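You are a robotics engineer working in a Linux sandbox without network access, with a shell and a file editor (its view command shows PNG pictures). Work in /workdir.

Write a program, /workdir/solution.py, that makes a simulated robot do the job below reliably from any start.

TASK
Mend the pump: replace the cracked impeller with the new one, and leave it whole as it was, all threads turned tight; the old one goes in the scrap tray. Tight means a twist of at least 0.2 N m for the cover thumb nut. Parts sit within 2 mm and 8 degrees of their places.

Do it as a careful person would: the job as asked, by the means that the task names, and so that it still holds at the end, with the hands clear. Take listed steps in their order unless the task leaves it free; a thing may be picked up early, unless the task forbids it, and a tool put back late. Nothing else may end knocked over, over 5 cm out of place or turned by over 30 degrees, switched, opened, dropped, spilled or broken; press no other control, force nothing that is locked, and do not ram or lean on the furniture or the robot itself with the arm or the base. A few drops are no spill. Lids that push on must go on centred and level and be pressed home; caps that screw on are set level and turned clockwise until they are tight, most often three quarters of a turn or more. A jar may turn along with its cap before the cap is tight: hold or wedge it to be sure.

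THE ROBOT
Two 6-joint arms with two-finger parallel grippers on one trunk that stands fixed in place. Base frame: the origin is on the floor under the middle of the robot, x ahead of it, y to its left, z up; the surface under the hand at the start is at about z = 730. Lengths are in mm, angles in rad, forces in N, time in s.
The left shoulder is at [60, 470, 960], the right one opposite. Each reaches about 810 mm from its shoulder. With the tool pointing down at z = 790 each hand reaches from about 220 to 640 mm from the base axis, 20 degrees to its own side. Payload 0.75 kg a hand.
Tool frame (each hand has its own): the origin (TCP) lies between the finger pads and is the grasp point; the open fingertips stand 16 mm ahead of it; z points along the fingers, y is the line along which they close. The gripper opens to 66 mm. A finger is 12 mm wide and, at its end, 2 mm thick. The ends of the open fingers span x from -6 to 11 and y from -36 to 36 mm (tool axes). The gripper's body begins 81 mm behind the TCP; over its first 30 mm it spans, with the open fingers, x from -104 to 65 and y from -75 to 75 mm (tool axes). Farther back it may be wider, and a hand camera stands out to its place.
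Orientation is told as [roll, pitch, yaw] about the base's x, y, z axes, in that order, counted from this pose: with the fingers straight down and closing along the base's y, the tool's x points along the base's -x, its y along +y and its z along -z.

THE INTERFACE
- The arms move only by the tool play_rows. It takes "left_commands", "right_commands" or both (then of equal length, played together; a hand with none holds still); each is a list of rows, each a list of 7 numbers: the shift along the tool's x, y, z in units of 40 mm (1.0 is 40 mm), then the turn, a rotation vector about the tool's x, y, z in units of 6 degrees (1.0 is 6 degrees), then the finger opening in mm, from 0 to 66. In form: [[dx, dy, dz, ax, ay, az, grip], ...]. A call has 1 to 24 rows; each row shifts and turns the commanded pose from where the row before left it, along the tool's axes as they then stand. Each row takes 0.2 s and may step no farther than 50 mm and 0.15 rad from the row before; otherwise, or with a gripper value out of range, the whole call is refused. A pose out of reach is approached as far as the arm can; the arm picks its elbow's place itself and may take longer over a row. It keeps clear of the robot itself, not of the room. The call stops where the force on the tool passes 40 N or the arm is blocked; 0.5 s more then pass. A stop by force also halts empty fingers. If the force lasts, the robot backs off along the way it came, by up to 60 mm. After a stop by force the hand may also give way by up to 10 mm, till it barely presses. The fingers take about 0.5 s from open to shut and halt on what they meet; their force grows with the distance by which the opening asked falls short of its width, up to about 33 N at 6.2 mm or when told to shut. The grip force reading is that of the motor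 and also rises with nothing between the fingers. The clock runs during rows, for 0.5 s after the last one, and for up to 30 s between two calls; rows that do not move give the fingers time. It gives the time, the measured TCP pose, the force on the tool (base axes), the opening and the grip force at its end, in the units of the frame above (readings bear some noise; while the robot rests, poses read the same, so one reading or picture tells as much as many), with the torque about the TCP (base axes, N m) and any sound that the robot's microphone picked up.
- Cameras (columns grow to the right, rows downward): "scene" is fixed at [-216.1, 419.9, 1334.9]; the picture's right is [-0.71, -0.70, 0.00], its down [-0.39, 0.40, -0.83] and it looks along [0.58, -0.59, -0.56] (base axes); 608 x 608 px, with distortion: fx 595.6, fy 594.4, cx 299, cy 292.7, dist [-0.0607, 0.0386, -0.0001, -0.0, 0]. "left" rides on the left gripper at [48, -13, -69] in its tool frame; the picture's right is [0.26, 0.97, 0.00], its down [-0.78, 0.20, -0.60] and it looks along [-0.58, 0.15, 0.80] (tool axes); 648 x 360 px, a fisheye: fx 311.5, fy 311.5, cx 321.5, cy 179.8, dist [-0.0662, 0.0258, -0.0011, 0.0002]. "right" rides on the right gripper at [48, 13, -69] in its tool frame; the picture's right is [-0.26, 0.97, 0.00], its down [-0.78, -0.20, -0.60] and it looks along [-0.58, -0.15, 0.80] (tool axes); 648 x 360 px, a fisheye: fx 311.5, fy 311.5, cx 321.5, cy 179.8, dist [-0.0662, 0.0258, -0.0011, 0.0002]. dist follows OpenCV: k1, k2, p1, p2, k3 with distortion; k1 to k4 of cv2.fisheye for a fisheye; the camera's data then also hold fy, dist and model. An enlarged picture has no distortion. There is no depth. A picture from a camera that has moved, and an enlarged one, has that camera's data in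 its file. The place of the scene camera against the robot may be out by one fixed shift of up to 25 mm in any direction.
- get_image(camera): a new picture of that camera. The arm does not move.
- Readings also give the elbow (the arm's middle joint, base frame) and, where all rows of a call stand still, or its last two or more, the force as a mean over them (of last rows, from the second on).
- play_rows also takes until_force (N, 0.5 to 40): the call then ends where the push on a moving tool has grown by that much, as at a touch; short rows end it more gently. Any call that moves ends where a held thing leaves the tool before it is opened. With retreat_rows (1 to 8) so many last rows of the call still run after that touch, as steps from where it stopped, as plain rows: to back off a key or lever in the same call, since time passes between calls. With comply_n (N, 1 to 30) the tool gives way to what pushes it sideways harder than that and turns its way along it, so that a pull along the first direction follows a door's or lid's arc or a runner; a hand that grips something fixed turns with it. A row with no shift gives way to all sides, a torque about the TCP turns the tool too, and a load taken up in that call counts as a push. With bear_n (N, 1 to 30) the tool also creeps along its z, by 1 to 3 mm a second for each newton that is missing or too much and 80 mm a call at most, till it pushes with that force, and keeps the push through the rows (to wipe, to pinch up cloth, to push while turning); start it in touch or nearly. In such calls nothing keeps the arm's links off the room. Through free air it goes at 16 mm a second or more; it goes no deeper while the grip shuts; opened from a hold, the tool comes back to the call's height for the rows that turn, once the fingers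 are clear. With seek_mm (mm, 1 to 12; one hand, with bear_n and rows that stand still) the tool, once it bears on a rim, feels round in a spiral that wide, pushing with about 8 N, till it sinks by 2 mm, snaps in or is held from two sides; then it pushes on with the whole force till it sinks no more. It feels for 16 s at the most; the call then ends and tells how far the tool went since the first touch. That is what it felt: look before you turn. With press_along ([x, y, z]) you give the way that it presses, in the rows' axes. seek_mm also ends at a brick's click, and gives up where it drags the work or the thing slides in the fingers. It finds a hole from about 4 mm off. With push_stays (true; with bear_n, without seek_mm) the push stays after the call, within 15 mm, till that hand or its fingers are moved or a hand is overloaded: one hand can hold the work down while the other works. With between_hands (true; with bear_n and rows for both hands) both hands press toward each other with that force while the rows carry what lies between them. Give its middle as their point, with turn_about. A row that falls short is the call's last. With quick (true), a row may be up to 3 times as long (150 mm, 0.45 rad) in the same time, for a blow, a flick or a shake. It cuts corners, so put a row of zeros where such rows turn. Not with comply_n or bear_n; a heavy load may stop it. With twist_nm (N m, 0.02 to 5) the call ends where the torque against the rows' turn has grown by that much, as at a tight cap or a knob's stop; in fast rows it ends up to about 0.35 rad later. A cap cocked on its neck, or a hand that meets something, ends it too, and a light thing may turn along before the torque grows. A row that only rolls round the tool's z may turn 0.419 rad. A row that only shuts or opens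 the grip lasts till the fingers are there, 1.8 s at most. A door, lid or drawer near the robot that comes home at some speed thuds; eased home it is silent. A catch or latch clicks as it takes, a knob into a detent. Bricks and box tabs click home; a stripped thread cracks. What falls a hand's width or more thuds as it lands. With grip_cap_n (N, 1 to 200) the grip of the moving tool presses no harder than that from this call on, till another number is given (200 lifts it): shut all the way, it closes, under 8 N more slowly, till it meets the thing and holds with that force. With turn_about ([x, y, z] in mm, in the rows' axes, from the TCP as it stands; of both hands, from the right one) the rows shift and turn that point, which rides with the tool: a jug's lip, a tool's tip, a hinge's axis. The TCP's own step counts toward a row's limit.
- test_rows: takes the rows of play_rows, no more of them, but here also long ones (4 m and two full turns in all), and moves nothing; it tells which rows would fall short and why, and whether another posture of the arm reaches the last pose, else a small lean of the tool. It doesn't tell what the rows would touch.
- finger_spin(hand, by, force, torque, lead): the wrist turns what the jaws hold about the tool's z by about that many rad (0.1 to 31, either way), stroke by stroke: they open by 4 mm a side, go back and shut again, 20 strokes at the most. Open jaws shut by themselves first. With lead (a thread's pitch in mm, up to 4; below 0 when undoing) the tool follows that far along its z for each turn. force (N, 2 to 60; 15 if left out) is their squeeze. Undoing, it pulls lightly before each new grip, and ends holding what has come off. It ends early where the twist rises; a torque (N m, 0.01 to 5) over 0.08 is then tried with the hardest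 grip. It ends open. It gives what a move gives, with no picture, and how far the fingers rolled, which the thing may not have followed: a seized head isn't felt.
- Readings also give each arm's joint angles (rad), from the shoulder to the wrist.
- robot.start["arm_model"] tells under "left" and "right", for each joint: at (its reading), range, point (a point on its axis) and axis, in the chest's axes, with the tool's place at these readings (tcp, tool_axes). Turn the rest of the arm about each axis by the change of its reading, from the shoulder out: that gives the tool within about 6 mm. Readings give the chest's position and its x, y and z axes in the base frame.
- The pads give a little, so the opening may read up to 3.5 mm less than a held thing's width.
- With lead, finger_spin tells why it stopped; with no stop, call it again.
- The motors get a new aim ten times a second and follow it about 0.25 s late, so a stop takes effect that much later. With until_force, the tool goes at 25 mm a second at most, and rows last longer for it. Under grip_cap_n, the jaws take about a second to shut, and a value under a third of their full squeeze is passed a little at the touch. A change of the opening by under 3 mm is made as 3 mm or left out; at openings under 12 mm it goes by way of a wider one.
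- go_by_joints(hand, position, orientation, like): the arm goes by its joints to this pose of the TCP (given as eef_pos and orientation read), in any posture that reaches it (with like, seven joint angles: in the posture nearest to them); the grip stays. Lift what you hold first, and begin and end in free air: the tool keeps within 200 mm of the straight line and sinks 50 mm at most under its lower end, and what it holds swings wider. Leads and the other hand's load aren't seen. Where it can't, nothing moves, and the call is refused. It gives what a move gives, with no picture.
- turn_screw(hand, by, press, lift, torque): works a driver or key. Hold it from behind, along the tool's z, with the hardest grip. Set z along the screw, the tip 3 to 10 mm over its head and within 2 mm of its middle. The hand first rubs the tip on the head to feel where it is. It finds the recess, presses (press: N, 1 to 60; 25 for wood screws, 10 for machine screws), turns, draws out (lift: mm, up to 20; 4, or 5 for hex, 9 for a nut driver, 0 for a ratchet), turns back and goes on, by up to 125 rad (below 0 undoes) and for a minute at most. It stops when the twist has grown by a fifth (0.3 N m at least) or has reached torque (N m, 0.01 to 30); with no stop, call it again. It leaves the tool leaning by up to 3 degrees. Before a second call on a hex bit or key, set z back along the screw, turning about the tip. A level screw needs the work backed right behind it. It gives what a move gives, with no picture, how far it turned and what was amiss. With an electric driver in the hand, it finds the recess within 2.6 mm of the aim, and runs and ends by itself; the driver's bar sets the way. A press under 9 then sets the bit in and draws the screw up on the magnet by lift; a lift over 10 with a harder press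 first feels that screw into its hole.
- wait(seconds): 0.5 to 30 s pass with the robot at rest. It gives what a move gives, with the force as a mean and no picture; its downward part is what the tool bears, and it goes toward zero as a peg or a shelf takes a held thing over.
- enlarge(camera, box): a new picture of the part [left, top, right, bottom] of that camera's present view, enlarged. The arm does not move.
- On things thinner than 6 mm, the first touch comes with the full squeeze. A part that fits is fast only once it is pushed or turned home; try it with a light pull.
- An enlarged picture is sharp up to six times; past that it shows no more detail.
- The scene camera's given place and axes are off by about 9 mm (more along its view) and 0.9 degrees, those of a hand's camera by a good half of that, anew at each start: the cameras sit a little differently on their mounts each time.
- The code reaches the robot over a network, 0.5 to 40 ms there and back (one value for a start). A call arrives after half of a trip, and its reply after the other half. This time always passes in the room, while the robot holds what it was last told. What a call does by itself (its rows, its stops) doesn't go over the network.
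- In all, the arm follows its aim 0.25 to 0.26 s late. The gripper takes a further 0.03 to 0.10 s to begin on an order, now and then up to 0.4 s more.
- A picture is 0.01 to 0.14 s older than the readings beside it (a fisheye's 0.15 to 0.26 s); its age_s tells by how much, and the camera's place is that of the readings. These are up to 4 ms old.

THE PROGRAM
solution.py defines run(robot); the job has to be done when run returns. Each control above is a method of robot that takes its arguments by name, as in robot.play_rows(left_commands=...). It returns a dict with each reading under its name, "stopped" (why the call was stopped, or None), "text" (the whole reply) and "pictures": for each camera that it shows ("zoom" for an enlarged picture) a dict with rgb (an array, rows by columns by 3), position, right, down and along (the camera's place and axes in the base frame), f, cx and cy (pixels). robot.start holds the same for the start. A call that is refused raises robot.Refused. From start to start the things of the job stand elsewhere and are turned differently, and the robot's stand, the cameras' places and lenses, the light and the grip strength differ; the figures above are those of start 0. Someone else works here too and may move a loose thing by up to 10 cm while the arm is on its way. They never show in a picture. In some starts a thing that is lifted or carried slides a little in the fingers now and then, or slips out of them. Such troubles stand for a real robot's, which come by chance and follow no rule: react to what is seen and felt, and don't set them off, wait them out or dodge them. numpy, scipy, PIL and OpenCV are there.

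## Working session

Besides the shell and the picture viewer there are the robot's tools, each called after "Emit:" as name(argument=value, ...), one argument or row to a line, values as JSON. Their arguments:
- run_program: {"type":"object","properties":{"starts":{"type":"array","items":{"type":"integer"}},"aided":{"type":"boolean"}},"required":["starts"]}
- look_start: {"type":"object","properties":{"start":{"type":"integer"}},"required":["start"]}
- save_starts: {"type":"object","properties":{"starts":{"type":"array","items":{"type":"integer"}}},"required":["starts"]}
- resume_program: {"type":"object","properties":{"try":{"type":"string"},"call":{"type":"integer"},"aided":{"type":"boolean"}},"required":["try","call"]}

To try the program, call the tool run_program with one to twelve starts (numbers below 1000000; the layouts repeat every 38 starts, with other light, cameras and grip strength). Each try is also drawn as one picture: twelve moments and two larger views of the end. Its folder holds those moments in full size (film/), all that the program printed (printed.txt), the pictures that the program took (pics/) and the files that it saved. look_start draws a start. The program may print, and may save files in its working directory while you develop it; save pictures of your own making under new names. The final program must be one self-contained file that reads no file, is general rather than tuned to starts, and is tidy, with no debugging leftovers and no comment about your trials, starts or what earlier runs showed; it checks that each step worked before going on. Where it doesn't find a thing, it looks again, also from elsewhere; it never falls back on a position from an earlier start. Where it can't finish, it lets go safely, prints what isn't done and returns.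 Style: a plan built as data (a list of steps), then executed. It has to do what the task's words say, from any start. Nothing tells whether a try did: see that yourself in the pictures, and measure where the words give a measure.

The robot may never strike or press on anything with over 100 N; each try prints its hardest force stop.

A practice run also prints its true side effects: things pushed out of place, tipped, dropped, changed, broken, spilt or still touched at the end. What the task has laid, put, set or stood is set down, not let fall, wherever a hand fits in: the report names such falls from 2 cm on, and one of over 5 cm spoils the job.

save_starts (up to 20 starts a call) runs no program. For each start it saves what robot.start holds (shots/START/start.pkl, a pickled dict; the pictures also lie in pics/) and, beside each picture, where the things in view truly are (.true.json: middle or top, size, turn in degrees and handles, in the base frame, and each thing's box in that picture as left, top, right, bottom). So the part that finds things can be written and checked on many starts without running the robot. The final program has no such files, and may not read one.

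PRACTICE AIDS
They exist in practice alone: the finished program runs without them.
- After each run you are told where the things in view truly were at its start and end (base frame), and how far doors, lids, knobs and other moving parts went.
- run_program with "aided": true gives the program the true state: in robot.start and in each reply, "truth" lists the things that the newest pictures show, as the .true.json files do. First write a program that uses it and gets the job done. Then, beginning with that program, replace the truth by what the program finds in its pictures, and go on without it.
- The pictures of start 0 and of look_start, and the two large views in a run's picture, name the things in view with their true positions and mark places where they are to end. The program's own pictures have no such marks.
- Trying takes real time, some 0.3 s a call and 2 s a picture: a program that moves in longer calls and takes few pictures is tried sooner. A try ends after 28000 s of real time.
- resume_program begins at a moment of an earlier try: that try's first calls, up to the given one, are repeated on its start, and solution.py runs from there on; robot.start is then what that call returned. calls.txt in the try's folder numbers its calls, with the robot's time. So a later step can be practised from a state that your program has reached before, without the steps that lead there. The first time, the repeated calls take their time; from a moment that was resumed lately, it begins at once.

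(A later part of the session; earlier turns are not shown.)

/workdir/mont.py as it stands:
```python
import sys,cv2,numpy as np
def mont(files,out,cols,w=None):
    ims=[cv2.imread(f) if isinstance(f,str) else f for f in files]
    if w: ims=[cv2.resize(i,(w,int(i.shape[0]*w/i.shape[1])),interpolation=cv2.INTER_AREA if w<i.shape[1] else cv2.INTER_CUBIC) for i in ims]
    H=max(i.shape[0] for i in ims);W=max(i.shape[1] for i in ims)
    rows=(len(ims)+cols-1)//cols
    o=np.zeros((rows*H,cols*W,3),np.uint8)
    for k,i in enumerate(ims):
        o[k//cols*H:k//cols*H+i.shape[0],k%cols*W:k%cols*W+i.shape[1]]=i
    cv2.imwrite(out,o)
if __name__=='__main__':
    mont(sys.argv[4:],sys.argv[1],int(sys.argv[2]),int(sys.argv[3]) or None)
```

```bash
cd /workdir; for r in 026_start4 026_start6 026_start8 026_start17 022_start0; do echo == $r; grep -E "screw [-0-9]|seated .*nut" runs/$r/dev.txt | sed -E 's/lag=.*//; s/ff=.*//' | awk '$4<0.8 || /seated/' | cut -c1-170 | head -60; done
```

```text
== 026_start4
[347 561s] l seated left thumb nut [ 0.09 -0.1   0.17 -0.18 -0.19 -0.  ] OK 0.94/162 arm [-0.  0.  0. -0. -0.  0.] (442.4,43.5,821.2 y180.0 t0.3) T(450,49,828 y-145 t0)
[379 625s] screw 0.72 -0.01 T(450,49,823 y116 t0) F=[0.8, -1.4, 0.2] M=[0.33, 0.08, 0.01] open=24.8 
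[380 626s] screw 0.66 0.04 T(450,49,823 y96 t0) F=[-1.2, 1.6, -0.4] M=[0.06, -0.28, 0.05] open=24.8 
[387 636s] screw 0.6 0.0 T(450,49,823 y76 t0) F=[4.0, -4.4, 4.0] M=[0.16, -0.01, 0.01] open=24.1 
[388 636s] screw 0.55 0.04 T(450,49,823 y57 t0) F=[-6.4, 8.4, -0.5] M=[-0.12, -0.24, 0.04] open=24.1 
[389 637s] screw 0.49 0.04 T(450,49,822 y37 t0) F=[-3.6, 4.9, 0.1] M=[-0.02, -0.26, 0.05] open=24.1 
[390 638s] screw 0.44 0.06 T(450,49,822 y17 t0) F=[-9.4, 11.0, -0.6] M=[-0.23, -0.24, 0.05] open=24.1 
[391 639s] screw 0.38 -0.01 T(450,49,822 y-3 t0) F=[-4.3, 6.0, 0.1] M=[0.08, -0.12, 0.0] open=24.1 
[392 640s] screw 0.33 0.04 T(450,49,822 y-24 t0) F=[-5.2, 6.2, -0.6] M=[-0.03, -0.06, 0.04] open=24.1 
[393 640s] screw 0.27 -0.01 T(450,49,822 y-43 t0) F=[-7.7, 7.3, -0.7] M=[-0.09, -0.35, -0.01] open=24.1 
[394 641s] screw 0.21 0.01 T(450,49,822 y-63 t0) F=[-9.7, 10.6, -0.9] M=[-0.22, -0.25, 0.0] open=24.1 
[395 642s] screw 0.16 0.03 T(450,49,822 y-83 t0) F=[-6.3, 6.4, 0.8] M=[0.0, -0.25, 0.04] open=24.1 
[396 642s] screw 0.1 -0.01 T(450,49,822 y-104 t0) F=[-3.7, 3.4, -0.6] M=[-0.01, -0.39, 0.0] open=24.1 
[397 643s] screw 0.05 0.02 T(450,49,822 y-123 t0) F=[-6.6, 8.6, 0.5] M=[-0.26, -0.33, 0.01] open=24.1 
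[398 644s] screw -0.01 0.03 T(450,49,822 y-143 t0) F=[-10.7, 10.5, -0.1] M=[-0.24, -0.36, 0.03] open=24.1 
[399 645s] screw -0.06 0.3 T(450,49,822 y-161 t0) F=[5.0, -6.7, 5.3] M=[0.11, 0.15, 0.3] open=24.2 
[400 646s] screw -0.09 0.37 T(450,49,822 y-168 t0) F=[-1.1, 0.1, -0.4] M=[0.0, -0.14, 0.37] open=24.2 
[404 649s] l seated left thumb nut [ 0.05  0.01  0.01 -0.03 -0.03  0.07] OK 0.86/162 arm [-0.  0.  0.  0. -0. -0.] (442.5,43.4,815.0 y0.1 t0.0) T(450,49,822 y-168 t0)
[471 738s] r seated right thumb nut [ 0.07  0.06 -0.03 -0.26 -0.48  0.07] OK 0.94/161 arm [ 0.  0. -0.  0. -0. -0.] (442.5,-64.7,821.0 y-119.9 t0.5) T(450,-59,828 y-81 t0
[514 815s] screw 0.72 0.04 T(450,-59,823 y-176 t0) F=[-0.5, -1.4, 0.4] M=[0.07, -0.29, 0.03] open=24.8 
[515 816s] screw 0.66 0.05 T(450,-59,823 y164 t0) F=[-3.9, -4.0, -0.1] M=[0.04, -0.32, 0.04] open=24.7 
[519 822s] screw 0.6 0.03 T(450,-59,823 y144 t0) F=[4.9, 6.4, -0.1] M=[-0.41, 0.14, 0.03] open=24.2 
[520 823s] screw 0.55 0.03 T(450,-59,823 y124 t0) F=[1.0, 2.6, 0.2] M=[-0.27, 0.17, 0.04] open=24.2 
[521 823s] screw 0.49 0.05 T(450,-59,822 y103 t0) F=[-7.4, -7.2, -3.9] M=[0.19, -0.2, 0.04] open=24.2 
[522 824s] screw 0.44 0.05 T(450,-59,822 y83 t0) F=[3.7, 3.0, 0.4] M=[-0.25, 0.12, 0.05] open=24.2 
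[523 825s] screw 0.38 0.04 T(450,-59,822 y63 t0) F=[-0.8, 0.0, -2.1] M=[-0.05, 0.07, 0.04] open=24.2 
[524 826s] screw 0.33 0.01 T(450,-59,822 y43 t0) F=[0.3, -0.5, -3.0] M=[-0.11, 0.14, 0.02] open=24.2 
[525 826s] screw 0.27 0.01 T(450,-59,822 y23 t0) F=[2.1, 2.1, -1.0] M=[-0.11, 0.08, 0.01] open=24.2 
[526 827s] screw 0.21 0.05 T(450,-59,822 y3 t0) F=[-1.1, -2.4, -1.1] M=[-0.01, -0.16, 0.04] open=24.2 
[527 828s] screw 0.16 -0.01 T(450,-59,822 y-17 t0) F=[-1.2, -0.6, -0.8] M=[-0.02, -0.1, -0.01] open=24.2 
[528 829s] screw 0.1 0.07 T(450,-59,822 y-38 t0) F=[-1.2, -1.7, -2.5] M=[-0.08, -0.03, 0.07] open=24.2 
[529 830s] screw 0.05 0.02 T(450,-59,822 y-57 t0) F=[10.7, 10.5, 1.5] M=[-0.4, 0.18, 0.02] open=24.1 
[530 830s] screw -0.01 0.07 T(450,-59,822 y-78 t0) F=[10.1, 10.5, 0.9] M=[-0.35, 0.23, 0.08] open=24.1 
[531 831s] screw -0.06 0.28 T(450,-59,822 y-97 t0) F=[-4.6, -6.5, -3.1] M=[0.13, -0.26, 0.27] open=24.2 
[532 832s] screw -0.09 0.46 T(450,-59,822 y-103 t0) F=[3.3, 3.0, 0.5] M=[-0.18, 0.07, 0.46] open=24.2 
[533 833s] screw -0.11 0.43 T(450,-59,822 y-107 t0) F=[2.4, 1.9, -1.0] M=[-0.06, 0.39, 0.45] open=24.4 
[537 836s] r seated right thumb nut [-0.07 -0.01 -0.15 -0.01  0.04 -0.11] OK 0.86/160 arm [ 0.  0. -0. -0. -0. -0.] (442.4,-64.6,814.9 y-0.1 t0.0) T(450,-59,822 y-107 t0)
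== 026_start6
[376 596s] l seated left thumb nut [ 0.05 -0.05  0.1  -0.06  0.01 -0.06] OK 0.98/155 arm [-0.  0.  0.  0. -0.  0.] (449.8,148.2,821.1 y-150.1 t0.1) T(450,149,828 y-109 t0
[418 671s] screw 0.72 0.04 T(450,149,823 y153 t0) F=[-1.2, 0.0, -0.3] M=[0.15, 0.04, 0.03] open=24.8 
[419 671s] screw 0.66 0.04 T(450,149,823 y134 t0) F=[0.5, 0.2, -1.0] M=[0.03, 0.21, 0.03] open=24.8 
[423 678s] screw 0.6 0.0 T(450,149,823 y115 t0) F=[4.3, -3.5, 0.4] M=[0.16, 0.18, -0.01] open=24.1 
[424 678s] screw 0.55 0.05 T(450,149,823 y95 t0) F=[-2.2, 1.0, -0.8] M=[-0.13, -0.01, 0.05] open=24.1 
[425 679s] screw 0.49 0.04 T(450,149,823 y75 t0) F=[-0.5, 0.3, 0.3] M=[-0.07, 0.16, 0.04] open=24.1 
[426 680s] screw 0.44 0.04 T(450,149,822 y55 t0) F=[3.1, -1.6, 0.6] M=[0.01, 0.17, 0.03] open=24.1 
[427 681s] screw 0.38 0.08 T(450,149,822 y35 t0) F=[0.0, 1.2, -0.1] M=[-0.06, 0.0, 0.08] open=24.1 
[428 682s] screw 0.33 0.02 T(450,149,822 y15 t0) F=[0.8, 1.7, -0.5] M=[0.03, 0.08, 0.02] open=24.1 
[429 682s] screw 0.27 0.04 T(450,149,822 y-5 t0) F=[-0.7, 1.4, 0.1] M=[-0.19, 0.01, 0.05] open=24.1 
[430 683s] screw 0.21 0.06 T(450,149,822 y-25 t0) F=[-2.1, 3.2, -0.1] M=[-0.29, -0.08, 0.07] open=24.1 
[431 684s] screw 0.16 0.05 T(450,149,822 y-45 t0) F=[-0.7, -0.2, -0.1] M=[-0.11, 0.26, 0.05] open=24.1 
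[432 684s] screw 0.1 0.02 T(450,149,822 y-65 t0) F=[-0.9, 1.9, -0.4] M=[-0.16, 0.12, 0.02] open=24.1 
[433 685s] screw 0.05 -0.02 T(450,149,822 y-85 t0) F=[2.9, -3.3, -0.5] M=[0.15, 0.21, -0.03] open=24.1 
[434 686s] screw -0.01 0.07 T(450,149,822 y-105 t0) F=[2.2, -1.3, 0.5] M=[0.04, 0.32, 0.06] open=24.1 
[435 687s] screw -0.06 0.12 T(450,149,822 y-125 t0) F=[-0.3, 1.5, -0.7] M=[-0.01, 0.12, 0.12] open=24.1 
[436 687s] screw -0.12 0.34 T(450,149,822 y-142 t0) F=[2.2, -3.1, -0.7] M=[-0.02, 0.02, 0.34] open=24.1 
[437 688s] screw -0.14 0.44 T(450,149,822 y-147 t0) F=[4.4, -4.5, 0.1] M=[0.12, 0.15, 0.43] open=24.1 
[441 692s] l seated left thumb nut [ 0.04  0.16  0.2  -0.13  0.07 -0.11] OK 0.73/158 arm [-0.  0.  0.  0.  0. -0.] (449.9,148.3,815.2 y-0.1 t0.1) T(450,149,822 y-148 t0)
[465 723s] l seated right thumb nut [ 0.12 -0.21  0.41 -0.04  0.09 -0.06] OK 0.84/161 arm [-0.  0.  0. -0.  0. -0.] (449.7,40.3,821.4 y-150.1 t0.1) T(450,41,828 y-135 t0)
[499 788s] screw 0.72 -0.01 T(450,41,823 y130 t0) F=[-6.1, 7.0, -0.6] M=[-0.23, -0.2, 0.0] open=24.1 
[500 789s] screw 0.66 0.04 T(450,41,823 y110 t0) F=[10.3, -9.4, 6.2] M=[0.27, 0.14, 0.03] open=24.1 
[505 797s] screw 0.6 0.05 T(450,41,823 y91 t0) F=[0.3, -0.6, 0.4] M=[0.01, -0.07, 0.05] open=24.8 
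[506 798s] screw 0.55 0.04 T(450,41,823 y71 t0) F=[5.4, -5.6, 2.8] M=[0.12, 0.01, 0.04] open=24.8 
[507 798s] screw 0.49 0.02 T(450,41,822 y51 t0) F=[3.6, -4.2, 0.9] M=[0.13, -0.03, 0.02] open=24.7 
[508 799s] screw 0.44 -0.01 T(450,41,822 y31 t0) F=[3.0, -2.5, 0.4] M=[0.01, -0.07, -0.01] open=24.7 
[509 800s] screw 0.38 0.05 T(450,41,822 y11 t0) F=[-0.2, 0.1, 0.3] M=[-0.18, -0.1, 0.06] open=24.7 
[510 801s] screw 0.33 0.07 T(450,41,822 y-10 t0) F=[2.8, -2.9, 0.5] M=[-0.1, 0.09, 0.07] open=24.7 
[511 801s] screw 0.27 0.01 T(450,41,822 y-30 t0) F=[6.3, -7.3, 1.1] M=[0.2, -0.04, 0.0] open=24.7 
[512 802s] screw 0.21 0.02 T(450,41,822 y-50 t0) F=[-2.8, 1.9, 0.0] M=[0.02, -0.22, 0.02] open=24.7 
[513 803s] screw 0.16 0.06 T(450,41,822 y-70 t0) F=[-9.9, 10.3, -1.5] M=[-0.22, -0.27, 0.07] open=24.7 
[514 804s] screw 0.1 0.04 T(450,41,822 y-90 t0) F=[5.6, -8.1, 1.6] M=[-0.04, -0.19, 0.04] open=24.7 
[515 804s] screw 0.05 0.01 T(450,41,822 y-110 t0) F=[-8.7, 8.3, -1.0] M=[-0.2, -0.14, 0.02] open=24.7 
[516 805s] screw -0.01 0.07 T(450,41,822 y-130 t0) F=[-3.1, 1.6, -0.1] M=[-0.06, -0.12, 0.07] open=24.7 
[517 806s] screw -0.06 0.26 T(450,41,822 y-149 t0) F=[-8.1, 7.8, -0.9] M=[-0.19, -0.27, 0.27] open=24.7 
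[518 807s] screw -0.09 0.27 T(450,41,822 y-154 t0) F=[-3.2, 1.8, -1.2] M=[-0.09, -0.1, 0.27] open=24.8 
[519 808s] screw -0.11 0.07 T(450,41,822 y-154 t0) F=[-7.0, 8.0, -0.8] M=[-0.01, 0.07, 0.07] open=24.3 
[520 809s] screw -0.17 0.46 T(450,41,822 y-159 t0) F=[0.1, -0.6, 0.7] M=[0.16, 0.05, 0.45] open=24.5 
[521 809s] screw -0.19 0.24 T(450,41,822 y-159 t0) F=[7.9, -7.0, -0.1] M=[0.09, 0.11, 0.24] open=24.3 
[522 810s] screw -0.21 0.39 T(450,41,822 y-159 t0) F=[-2.5, 1.8, -4.5] M=[0.05, -0.19, 0.39] open=23.8 
[529 820s] screw -0.24 0.19 T(450,41,822 y-160 t0) F=[9.8, -9.3, 3.8] M=[0.21, 0.11, 0.18] open=24.8 
[530 821s] screw -0.26 0.17 T(450,41,822 y-160 t0) F=[0.8, -1.7, 0.2] M=[0.18, 0.08, 0.16] open=24.1 
[531 821s] screw -0.32 0.38 T(450,41,822 y-165 t0) F=[-12.0, 10.2, -1.3] M=[-0.23, -0.31, 0.4] open=24.7 
[532 822s] screw -0.34 0.21 T(450,41,822 y-165 t0) F=[2.4, -6.0, -0.3] M=[0.12, 0.02, 0.2] open=24.1 
[533 823s] screw -0.37 0.32 T(450,41,822 y-165 t0) F=[3.3, -7.9, -1.1] M=[0.09, 0.01, 0.32] open=24.0 
[534 824s] screw -0.39 -0.02 T(450,41,822 y-165 t0) F=[8.5, -13.6, 6.4] M=[0.17, 0.21, -0.03] open=22.4 
[553 850s] screw -0.45 0.2 T(450,41,822 y-165 t0) F=[8.2, -9.7, 3.3] M=[0.05, 0.21, 0.19] open=24.5 
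[554 850s] screw -0.47 0.39 T(450,41,822 y-165 t0) F=[8.4, -9.1, -0.2] M=[0.17, 0.11, 0.38] open=24.3 
[555 851s] screw -0.49 0.45 T(450,41,822 y-165 t0) F=[-3.1, 1.8, -8.2] M=[-0.15, -0.34, 0.46] open=24.7 
[559 855s] l seated right thumb nut [-0.02 -0.17  0.22 -0.04 -0.09 -0.21] OK 0.88/155 arm [-0. -0.  0. -0.  0. -0.] (449.9,40.0,815.2 y-0.2 t0.1) T(450,41,822 y-166 t0)
== 026_start8
[426 701s] l seated left thumb nut [ 0.1  -0.05  0.14  0.03  0.3   0.02] OK 0.88/156 arm [-0.  0.  0.  0.  0. -0.] (502.4,144.7,821.1 y-150.0 t0.3) T(500,149,828 y-106 t0
[458 764s] screw 0.72 0.05 T(500,149,823 y156 t0) F=[-1.7, 1.5, -0.4] M=[-0.11, 0.02, 0.05] open=24.8 
[459 765s] screw 0.66 0.04 T(500,149,823 y135 t0) F=[5.1, -3.0, 0.3] M=[0.13, 0.16, 0.05] open=24.8 
[464 772s] screw 0.6 0.08 T(500,149,823 y116 t0) F=[4.6, -2.9, 0.1] M=[0.13, 0.27, 0.09] open=24.4 
[465 773s] screw 0.55 0.06 T(500,149,823 y96 t0) F=[4.4, -2.3, 0.1] M=[0.18, 0.16, 0.07] open=24.4 
[466 774s] screw 0.49 0.11 T(500,149,822 y76 t0) F=[0.4, -0.3, 0.0] M=[-0.01, 0.0, 0.11] open=24.4 
[467 775s] screw 0.44 0.06 T(500,149,822 y56 t0) F=[1.2, -0.4, -0.4] M=[0.03, -0.03, 0.06] open=24.4 
[468 776s] screw 0.38 0.03 T(500,149,822 y36 t0) F=[-4.1, 3.7, -1.1] M=[-0.11, -0.17, 0.02] open=24.4 
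[469 777s] screw 0.33 0.08 T(500,149,822 y17 t0) F=[6.8, -5.8, 0.5] M=[0.19, 0.25, 0.1] open=24.4 
[470 778s] screw 0.27 0.01 T(500,149,822 y-4 t0) F=[4.1, -2.3, 0.3] M=[0.16, -0.15, 0.01] open=24.4 
[471 778s] screw 0.21 0.05 T(500,149,822 y-24 t0) F=[4.4, -3.3, -0.1] M=[0.18, 0.14, 0.06] open=24.4 
[472 779s] screw 0.16 0.04 T(500,149,822 y-43 t0) F=[0.0, 0.7, -0.3] M=[-0.12, 0.08, 0.04] open=24.1 
[473 780s] screw 0.1 -0.0 T(500,149,822 y-63 t0) F=[1.5, -1.4, 0.1] M=[0.13, 0.17, 0.01] open=24.1 
[474 781s] screw 0.05 0.03 T(500,149,822 y-83 t0) F=[2.9, -2.5, -0.7] M=[0.17, 0.17, 0.04] open=24.1 
[475 782s] screw -0.01 0.07 T(500,149,822 y-103 t0) F=[-2.3, 1.9, -1.3] M=[0.09, 0.07, 0.08] open=24.1 
[476 782s] screw -0.06 0.27 T(500,149,822 y-121 t0) F=[1.4, -0.7, -1.4] M=[-0.04, -0.02, 0.27] open=24.1 
[477 783s] screw -0.09 0.37 T(500,149,822 y-127 t0) F=[4.4, -3.1, -0.2] M=[0.07, 0.03, 0.37] open=24.1 
[478 784s] screw -0.11 0.46 T(500,149,822 y-132 t0) F=[4.2, -3.9, -0.3] M=[0.06, 0.04, 0.46] open=24.4 
[482 788s] l seated left thumb nut [-0.01  0.1   0.11 -0.11  0.06 -0.06] OK 0.86/157 arm [-0.  0.  0.  0.  0.  0.] (502.5,144.8,815.1 y-0.1 t0.1) T(500,149,822 y-132 t0)
[536 855s] l seated right thumb nut [-0.06 -0.08 -0.24 -0.01 -0.05 -0.05] OK 0.87/163 arm [-0.  0.  0. -0.  0. -0.] (502.4,36.7,820.8 y-60.0 t0.0) T(500,41,828 y-173 t0)
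[615 996s] screw 0.0 -0.02 T(500,41,825 y90 t0) F=[6.2, -4.8, 6.8] M=[0.11, 0.18, -0.05] open=24.1 
[616 998s] screw -0.06 0.07 T(500,41,825 y71 t0) F=[-11.3, 11.3, -0.9] M=[-0.11, -0.01, 0.07] open=24.1 
[622 1007s] screw -0.11 0.1 T(500,41,825 y50 t0) F=[12.1, -10.7, -1.1] M=[0.05, 0.21, 0.13] open=24.8 
[623 1008s] screw -0.17 0.09 T(500,41,825 y30 t0) F=[11.1, -11.3, -1.2] M=[0.14, 0.25, 0.12] open=24.8 
[624 1009s] screw -0.22 0.05 T(500,41,824 y11 t0) F=[11.1, -8.1, -1.8] M=[0.12, 0.18, 0.05] open=24.8 
[625 1010s] screw -0.28 0.07 T(500,41,824 y-8 t0) F=[-7.3, 9.8, 0.1] M=[-0.19, 0.04, 0.02] open=24.8 
[626 1011s] screw -0.33 0.43 T(500,41,824 y-42 t0) F=[-5.3, 4.3, -3.0] M=[-0.28, 0.14, 0.38] open=25.2 
[627 1012s] screw -0.36 0.3 T(500,41,824 y-55 t0) F=[-5.9, 6.1, 0.4] M=[-0.12, 0.16, 0.25] open=25.2 
[631 1016s] l seated right thumb nut [-0.19  0.94  1.78 -0.42 -0.17 -0.02] OK 0.75/160 arm [-0.   0.   0.2  0.   0.   0. ] (502.4,37.5,816.6 y-0.0 t0.4) T(500,41,824 y-55
== 026_start17
[464 739s] r seated left thumb nut [ 0.04 -0.33  0.43  0.08  0.09  0.02] OK 0.88/158 arm [-0.  0.  0.  0.  0. -0.] (440.9,4.3,821.4 y-60.0 t0.1) T(450,-1,828 y-177 t0)
[580 959s] screw 0.72 0.19 T(450,-1,823 y72 t0) F=[7.1, 9.8, -0.5] M=[-0.23, -0.29, 0.07] open=24.2 
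[581 960s] screw 0.69 0.11 T(450,-1,823 y64 t0) F=[7.4, 9.6, -1.7] M=[-0.16, -0.17, 0.03] open=24.2 
[582 961s] screw 0.64 0.18 T(450,-1,823 y45 t0) F=[-6.4, -8.8, 0.9] M=[0.03, -0.39, 0.14] open=24.2 
[583 962s] screw 0.61 0.06 T(450,-1,823 y38 t0) F=[-4.4, -8.1, 1.4] M=[0.22, -0.32, 0.1] open=24.2 
[584 963s] screw 0.56 0.12 T(450,-1,823 y20 t0) F=[-6.4, -9.5, 1.1] M=[-0.06, -0.21, 0.1] open=24.2 
[594 977s] screw 0.5 -0.01 T(450,-1,822 y-7 t0) F=[7.6, 12.6, -1.6] M=[-0.11, 0.37, 0.08] open=24.8 
[595 978s] screw 0.45 -0.08 T(450,-1,822 y-27 t0) F=[7.8, 10.8, -0.4] M=[-0.03, 0.47, 0.03] open=24.8 
[596 979s] screw 0.39 0.04 T(450,-1,822 y-46 t0) F=[6.9, 13.7, -0.6] M=[-0.32, 0.17, 0.0] open=24.8 
[597 980s] screw 0.33 -0.02 T(450,-1,822 y-66 t0) F=[-10.3, -13.4, 0.4] M=[0.3, -0.06, 0.06] open=24.8 
[598 982s] screw 0.28 0.13 T(450,-1,822 y-85 t0) F=[-9.6, -10.9, -0.5] M=[-0.01, -0.05, 0.13] open=24.8 
[599 982s] screw 0.25 0.08 T(450,-1,822 y-93 t0) F=[-9.4, -13.3, 0.4] M=[0.02, -0.05, 0.09] open=24.8 
[607 994s] screw 0.2 0.09 T(450,-1,822 y-112 t0) F=[12.4, 14.0, -0.3] M=[-0.14, 0.06, 0.1] open=24.2 
[608 995s] screw 0.14 0.08 T(450,-1,822 y-131 t0) F=[9.0, 11.9, -0.8] M=[-0.05, -0.16, 0.03] open=24.2 
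[609 996s] screw 0.09 0.12 T(450,-1,822 y-150 t0) F=[6.7, 10.5, -3.5] M=[-0.17, -0.23, 0.03] open=24.2 
[610 998s] screw 0.03 0.09 T(450,-1,822 y-168 t0) F=[-8.8, -10.0, 0.8] M=[0.05, -0.15, 0.09] open=24.2 
[611 999s] screw -0.02 0.15 T(450,-1,822 y173 t0) F=[-7.7, -11.2, 0.4] M=[0.3, -0.08, 0.27] open=24.2 
[612 1000s] screw -0.05 0.2 T(450,-1,822 y167 t0) F=[-8.4, -12.9, 0.1] M=[0.22, -0.1, 0.3] open=24.2 
[622 1014s] screw -0.07 0.06 T(450,-1,822 y167 t0) F=[11.2, 12.2, 0.1] M=[-0.2, 0.29, 0.14] open=24.5 
[623 1015s] screw -0.13 0.23 T(450,-1,822 y156 t0) F=[10.0, 11.2, -1.1] M=[-0.27, 0.23, 0.27] open=24.2 
[624 1016s] screw -0.15 0.26 T(450,-1,822 y150 t0) F=[7.3, 7.6, 1.2] M=[-0.18, 0.4, 0.35] open=24.5 
[625 1017s] screw -0.18 0.32 T(450,-1,822 y150 t0) F=[7.8, 9.7, -3.2] M=[-0.18, 0.26, 0.37] open=24.8 
[626 1018s] screw -0.2 0.2 T(450,-1,822 y150 t0) F=[9.6, 12.0, -2.9] M=[-0.18, 0.27, 0.23] open=24.8 
[627 1018s] screw -0.22 -0.03 T(450,-1,822 y150 t0) F=[1.5, 1.9, -6.7] M=[-0.08, 0.26, 0.0] open=24.5 
[628 1020s] screw -0.28 -0.04 T(450,-1,822 y150 t0) F=[-6.7, -9.5, 0.0] M=[0.33, -0.1, 0.07] open=24.5 
[629 1021s] screw -0.33 0.11 T(450,-1,822 y150 t0) F=[-4.3, -12.0, 0.2] M=[0.29, -0.1, 0.24] open=22.9 
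== 022_start0
[421 664s] screw 0.72 0.03 T(350,99,823 y-54 t0) F=[-1.6, 2.2, -0.1] M=[-0.19, -0.08, 0.03] open=24.1 
[422 665s] screw 0.66 0.05 T(350,99,823 y-74 t0) F=[-1.5, 0.3, -0.9] M=[-0.23, 0.0, 0.05] open=24.1 
[426 671s] screw 0.6 0.06 T(350,99,823 y-93 t0) F=[-0.8, 2.7, 0.6] M=[-0.16, 0.22, 0.06] open=24.8 
[427 672s] screw 0.55 0.02 T(350,99,823 y-113 t0) F=[1.4, -0.1, 0.8] M=[0.19, 0.16, 0.02] open=24.8 
[428 672s] screw 0.49 0.04 T(350,99,822 y-133 t0) F=[1.3, -0.2, 0.2] M=[0.23, 0.34, 0.04] open=24.8 
[429 673s] screw 0.44 0.04 T(350,99,822 y-153 t0) F=[0.9, -1.0, -0.9] M=[0.28, 0.29, 0.04] open=24.8 
[430 674s] screw 0.38 0.1 T(350,99,822 y-174 t0) F=[3.2, -3.4, 0.7] M=[0.25, 0.24, 0.1] open=24.8 
[431 675s] screw 0.33 0.01 T(350,99,822 y166 t0) F=[3.6, -3.0, 0.6] M=[0.07, 0.15, 0.01] open=24.8 
[432 676s] screw 0.27 0.03 T(350,99,822 y146 t0) F=[3.1, -2.7, -0.4] M=[0.04, 0.16, 0.03] open=24.8 
[433 676s] screw 0.21 0.02 T(350,99,822 y126 t0) F=[2.3, -2.2, -0.3] M=[-0.03, 0.17, 0.02] open=24.8 
[434 677s] screw 0.16 0.01 T(350,99,822 y106 t0) F=[1.3, -1.9, 0.5] M=[-0.14, 0.19, 0.01] open=24.8 
[435 678s] screw 0.1 0.01 T(350,99,822 y85 t0) F=[0.0, -0.7, -0.3] M=[-0.06, 0.16, 0.01] open=24.8 
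[436 678s] screw 0.05 0.03 T(350,99,822 y66 t0) F=[1.3, -0.5, 0.0] M=[0.02, 0.15, 0.03] open=24.8 
[437 679s] screw -0.01 0.08 T(350,99,822 y46 t0) F=[1.8, -2.2, 0.7] M=[0.04, 0.16, 0.08] open=24.8 
[438 680s] screw -0.06 0.33 T(350,99,822 y27 t0) F=[0.5, -1.2, -0.4] M=[0.02, 0.0, 0.33] open=24.8 
[439 681s] screw -0.09 0.27 T(350,99,822 y25 t0) F=[1.2, -1.5, -1.1] M=[-0.07, -0.04, 0.27] open=24.8 
[440 681s] screw -0.11 0.18 T(350,99,822 y25 t0) F=[-1.6, 0.6, 0.0] M=[-0.05, -0.06, 0.18] open=24.5 
[441 682s] screw -0.17 0.53 T(350,99,822 y16 t0) F=[2.2, -1.8, -1.9] M=[0.26, 0.15, 0.53] open=24.5 
[442 683s] screw -0.19 0.26 T(350,99,822 y15 t0) F=[3.8, -5.2, -4.7] M=[0.28, -0.03, 0.26] open=24.5 
[443 684s] screw -0.21 0.36 T(350,99,822 y15 t0) F=[7.0, -8.8, -3.1] M=[0.29, 0.0, 0.36] open=24.1 
[449 692s] screw -0.24 0.31 T(350,99,822 y15 t0) F=[-0.1, -0.8, -0.4] M=[-0.03, 0.06, 0.31] open=24.8 
[453 696s] l seated left thumb nut [-0.01 -0.06  0.16  0.1   0.03  0.01] OK 0.89/155 arm [-0.  0.  0.  0.  0. -0.] (346.4,104.1,815.2 y0.0 t0.1) T(350,99,822 y15 t0)
[533 820s] screw 0.72 0.02 T(350,-9,823 y-23 t0) F=[-5.1, -6.0, 0.1] M=[0.06, -0.25, 0.02] open=24.8 
[534 821s] screw 0.66 0.03 T(350,-9,823 y-43 t0) F=[-3.0, -4.1, -0.2] M=[-0.03, -0.24, 0.03] open=24.8 
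[538 828s] screw 0.6 -0.01 T(350,-9,823 y-62 t0) F=[4.8, 6.8, 2.2] M=[-0.38, -0.03, 0.0] open=24.5 
[539 828s] screw 0.55 -0.0 T(350,-9,823 y-82 t0) F=[0.5, 2.0, -0.3] M=[-0.11, -0.17, 0.0] open=24.5 
[540 829s] screw 0.49 0.03 T(350,-9,822 y-102 t0) F=[-4.4, -5.3, 0.2] M=[0.07, -0.14, 0.03] open=24.5 
[541 830s] screw 0.44 0.05 T(350,-9,822 y-121 t0) F=[0.9, 1.9, 0.3] M=[0.05, -0.08, 0.05] open=24.1 
[542 830s] screw 0.38 0.03 T(350,-9,822 y-141 t0) F=[3.3, 2.7, 0.8] M=[0.06, -0.11, 0.03] open=24.1 
[543 831s] screw 0.33 0.06 T(350,-9,822 y-161 t0) F=[0.3, 1.1, -0.7] M=[0.18, -0.33, 0.06] open=24.1 
[544 832s] screw 0.27 0.02 T(350,-9,822 y-180 t0) F=[-3.5, -3.8, 0.9] M=[0.15, -0.36, 0.02] open=24.1 
[545 833s] screw 0.21 -0.01 T(350,-9,822 y160 t0) F=[2.6, 4.2, 5.7] M=[-0.35, -0.02, 0.0] open=24.1 
[546 833s] screw 0.16 -0.01 T(350,-9,822 y140 t0) F=[-0.1, 1.2, -0.1] M=[-0.33, -0.19, 0.0] open=24.1 
[547 834s] screw 0.1 0.03 T(350,-9,822 y120 t0) F=[-0.7, 1.2, -0.1] M=[-0.41, -0.19, 0.04] open=24.1 
[548 835s] screw 0.05 0.05 T(350,-9,822 y100 t0) F=[-0.6, 0.7, -0.2] M=[-0.38, -0.05, 0.06] open=24.1 
[549 836s] screw -0.01 0.13 T(350,-9,822 y81 t0) F=[-0.6, 1.1, 0.1] M=[-0.39, 0.06, 0.14] open=24.1 
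[550 836s] screw -0.06 0.37 T(350,-9,822 y65 t0) F=[-2.7, -3.2, -0.2] M=[-0.06, -0.05, 0.37] open=24.1 
[551 837s] screw -0.09 0.46 T(350,-9,822 y60 t0) F=[-2.6, -1.7, -0.7] M=[-0.17, 0.04, 0.46] open=24.1 
[555 841s] r seated right thumb nut [-0.09 -0.01  0.04 -0.07  0.    0.04] OK 0.83/157 arm [-0. -0.  0. -0.  0. -0.] (346.4,-3.8,815.0 y0.0 t0.1) T(350,-9,822 y60 t0)
```

```bash
cd /workdir; grep -h -E "pull " runs/02[2-6]*/dev.txt | sed -E 's/open=.*lag/lag/' | cut -c1-170; grep -h -E "stroke -?0\.[0-4]" runs/026*/dev.txt | sed -E 's/lag=.*//' | cut -c1-170; grep -E "pump (no|OK)" runs/026_start17/dev.txt | tail -22 | cut -c1-120
```

```text
[74 162s] pull 4.65 T(349,99,833 y43 t0) F=[-0.4, 0.7, -5.2] M=[-0.13, -0.18, -0.01] lag=[  2. -32.  -2.   2.  -2.   3.]
[139 276s] pull 4.33 T(350,-9,832 y43 t1) F=[-1.8, -2.7, -4.4] M=[0.22, -0.16, 0.0] lag=[ -1. -23.  -1.   1.   1.  -4.]
[61 133s] pull 6.49 T(450,49,835 y39 t0) F=[-0.6, 1.2, -5.2] M=[-0.21, -0.13, 0.01] lag=[ -0. -43.   7.  -0.  -6.   1.]
[123 245s] pull 2.66 T(449,-59,831 y39 t1) F=[0.4, 0.8, -6.8] M=[0.16, -0.21, -0.01] lag=[  1. -39.  -4.  -4.   7.  -1.]
[130 258s] pull 3.54 T(450,-60,832 y3 t1) F=[1.3, 1.3, -6.8] M=[0.24, -0.17, 0.01] lag=[  1. -44.   6.  -1.  -2.  -1.]
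[87 170s] pull 5.22 T(450,-52,834 y39 t0) F=[-1.9, -2.0, -3.4] M=[0.13, -0.1, -0.02] lag=[ -0. -36.   7.   1.  -6.  -5.]
[143 274s] pull 2.12 T(449,-159,830 y41 t1) F=[1.8, 0.7, -5.4] M=[0.07, -0.23, 0.04] lag=[  2. -32.  -2.   1.   6.  -2.]
[150 287s] pull 3.7 T(450,-159,833 y2 t1) F=[2.7, 2.3, -5.3] M=[0.13, -0.13, 0.01] lag=[ -1. -29.  -2.  -0.   1.  -1.]
[62 136s] pull 7.79 T(450,49,837 y39 t1) F=[-0.3, 1.4, -5.0] M=[-0.19, -0.1, -0.04] lag=[  1. -46.  13.  -0. -10.   0.]
[128 254s] pull 6.88 T(448,-61,835 y42 t2) F=[-2.9, -2.1, -4.4] M=[0.16, -0.16, -0.03] lag=[  1. -42.  11.  -0.  -8.  -2.]
[87 170s] pull 12.2 T(451,-50,842 y43 t1) F=[-4.0, -4.5, -3.0] M=[0.14, -0.1, 0.0] lag=[ -1. -30.   3.   2.  -3.  -3.]
[149 282s] pull 8.32 T(451,-158,837 y40 t0) F=[1.8, 1.1, -5.0] M=[0.12, -0.09, -0.02] lag=[ -0. -36.  -0.   1.  -1.   0.]
[191 349s] pull 7.29 T(450,-2,835 y-115 t0) F=[3.7, 3.6, -4.5] M=[0.2, -0.15, -0.02] lag=[ -3. -42. -10.  -1.  12.   5.]
[251 458s] pull 8.6 T(450,-109,836 y45 t0) F=[0.6, 1.5, -5.3] M=[0.15, -0.19, 0.04] lag=[  0. -36. -10.  -1.  10.   3.]
[64 136s] pull 9.82 T(449,48,838 y40 t1) F=[0.9, -2.9, -3.8] M=[-0.19, -0.14, 0.0] lag=[  2. -33.  -9.  -1.   3.   4.]
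[125 250s] pull 7.98 T(449,-60,835 y40 t1) F=[-1.3, -2.0, -3.8] M=[0.1, -0.16, -0.03] lag=[  1. -36.   1.   4.  -7.  -3.]
[61 130s] pull 9.7 T(449,150,837 y39 t1) F=[-1.1, 1.5, -4.6] M=[-0.14, -0.11, 0.01] lag=[ -1. -34.  -9.   6.   4.  -0.]
[127 246s] pull 5.01 T(450,41,833 y43 t1) F=[-0.1, 0.8, -5.4] M=[-0.17, -0.17, -0.01] lag=[ -0. -44.   4.  13.  -2.  -3.]
[153 291s] pull 7.27 T(448,43,836 y16 t1) F=[13.2, -13.9, -1.3] M=[0.12, 0.13, -0.01] lag=[  3. -35.  10.  -1.  -6.   5.]
[58 127s] pull 8.2 T(500,150,836 y40 t1) F=[-0.3, 0.5, -4.7] M=[-0.17, -0.15, -0.02] lag=[ -1. -47.   9.  -6.  -7.   5.]
[219 421s] pull 8.75 T(497,40,837 y-112 t0) F=[-1.5, 1.9, -4.1] M=[-0.13, -0.17, -0.06] lag=[  3. -42.  -2.   1.  -3.  -3.]
[27 58s] stroke 0.0 -0.03 T(450,-1,822 y109 t0) F=[-11.8, -11.5, 0.4] M=[-0.01, -0.11, -0.06] open=24.8 ff=33.3 
[32 69s] stroke 0.3 -0.0 T(450,-1,823 y-142 t0) F=[-16.9, -17.2, 1.5] M=[0.14, -0.25, -0.07] open=24.8 ff=33.5 
[221 392s] stroke 0.0 -0.05 T(450,-109,823 y-39 t0) F=[0.9, 2.4, 3.3] M=[-0.14, 0.07, -0.06] open=24.8 ff=32.8 
[29 63s] stroke 0.0 -0.02 T(450,49,823 y-40 t0) F=[-1.2, 0.5, -0.1] M=[0.18, 0.19, -0.01] open=24.8 ff=33.0 
[91 178s] stroke 0.0 -0.03 T(450,-59,823 y-41 t0) F=[-5.7, -6.2, -0.2] M=[0.0, 0.13, -0.02] open=24.7 ff=32.5 
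[29 62s] stroke 0.0 -0.04 T(450,149,823 y-42 t0) F=[-3.8, 1.6, 0.1] M=[0.03, -0.38, -0.03] open=24.1 ff=32.9 
[91 174s] stroke 0.0 -0.03 T(450,41,823 y-41 t0) F=[0.6, -0.8, 0.5] M=[-0.08, 0.02, -0.03] open=24.1 ff=33.1 
[28 61s] stroke 0.0 -0.04 T(500,149,823 y-41 t0) F=[1.4, -0.9, 1.3] M=[-0.09, -0.22, -0.05] open=24.1 ff=33.1 
[89 170s] stroke 0.0 0.01 T(500,41,822 y112 t0) F=[-11.1, 13.1, -1.4] M=[-0.38, 0.02, -0.12] open=24.4 ff=33.1 
[97 184s] stroke 0.3 0.07 T(500,41,823 y-142 t0) F=[-10.8, 15.5, 0.6] M=[-0.46, -0.14, -0.1] open=24.8 ff=32.9 
[409 672s] r pump OK 0.86/75 arm [-0.1 -0.3  0.1 -0.   0.1 -0.1]  
[416 681s] r pump OK 0.84/67 arm [-0.   0.1 -0.1 -0.1  0.  -0. ]  
[428 696s] r pump OK 0.85/243 arm [ 0.1 -0.3 -0.3 -0.  -0.  -0.1]  
[432 701s] r pump OK 0.81/315 arm [ 0.4  0.6 -0.2 -0.   0.   0.1]  
[435 704s] r pump OK 0.79/187 arm [ 0.2  0.2  0.6 -0.1  0.1  0.1]  
[447 719s] r pump OK 0.88/220 arm [-0.   0.5 -0.8  0.  -0.1  0. ]  
[451 724s] r pump OK 0.81/182 arm [ 0.1 -0.2 -0.5  0.1  0.  -0.1]  
[464 739s] r pump OK 0.85/267 arm [-0.4  0.1 -0.1 -0.   0.1  0.1]  
[467 743s] r pump OK 0.95/188 arm [-0.1  0.1 -0.2  0.  -0.1 -0. ]  
[470 746s] r pump OK 0.94/246 arm [-0.2  0.2 -0.2  0.2  0.  -0. ]  
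[646 1044s] r pump no 0.31/206 arm [ 0.5 -0.1 -0.   0.   0.1  0. ]  
[649 1048s] r pump OK 0.65/372 arm [-0.2 -0.6  0.1 -0.1  0.  -0. ]  
[652 1052s] r pump OK 0.72/392 arm [-0.8  0.5 -0.2  0.1  0.2  0.1]  
[657 1061s] r pump no 0.32/204 arm [ 0.5  0.   0.1  0.  -0.1 -0. ]  
[660 1065s] r pump OK 0.68/385 arm [-0.3 -0.5  0.3 -0.   0.1 -0. ]  
[663 1069s] r pump OK 0.68/405 arm [-0.7  0.8 -0.4  0.1  0.1  0. ]  
[668 1078s] r pump no 0.34/205 arm [ 0.8  0.3 -0.1 -0.1  0.1  0. ]  
[671 1082s] r pump OK 0.68/380 arm [-0.4 -0.6  0.2 -0.1  0.1 -0.1]  
[674 1086s] r pump OK 0.72/395 arm [-0.8  0.7 -0.4  0.1  0.2  0.1]  
[679 1095s] r pump no 0.40/212 arm [-0.1 -0.4 -0.   0.1 -0.1 -0.1]  
[682 1099s] r pump OK 0.60/381 arm [ 0.  -0.3 -0.  -0.1  0.  -0. ]  
[685 1103s] r pump OK 0.71/394 arm [-0.5  0.4 -0.3  0.1  0.3  0. ]  
```

```bash
cd /workdir; ls runs/026_start17/fit06*; python mont.py v/a.png 2 900 runs/026_start17/fit0646.jpg runs/026_start17/fit0649.jpg runs/026_start17/fit0652.jpg runs/026_start17/fit0657.jpg
```

```text
runs/026_start17/fit0646.jpg
runs/026_start17/fit0649.jpg
runs/026_start17/fit0652.jpg
runs/026_start17/fit0657.jpg
runs/026_start17/fit0660.jpg
runs/026_start17/fit0663.jpg
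runs/026_start17/fit0668.jpg
runs/026_start17/fit0671.jpg
runs/026_start17/fit0674.jpg
runs/026_start17/fit0679.jpg
runs/026_start17/fit0682.jpg
runs/026_start17/fit0685.jpg
```

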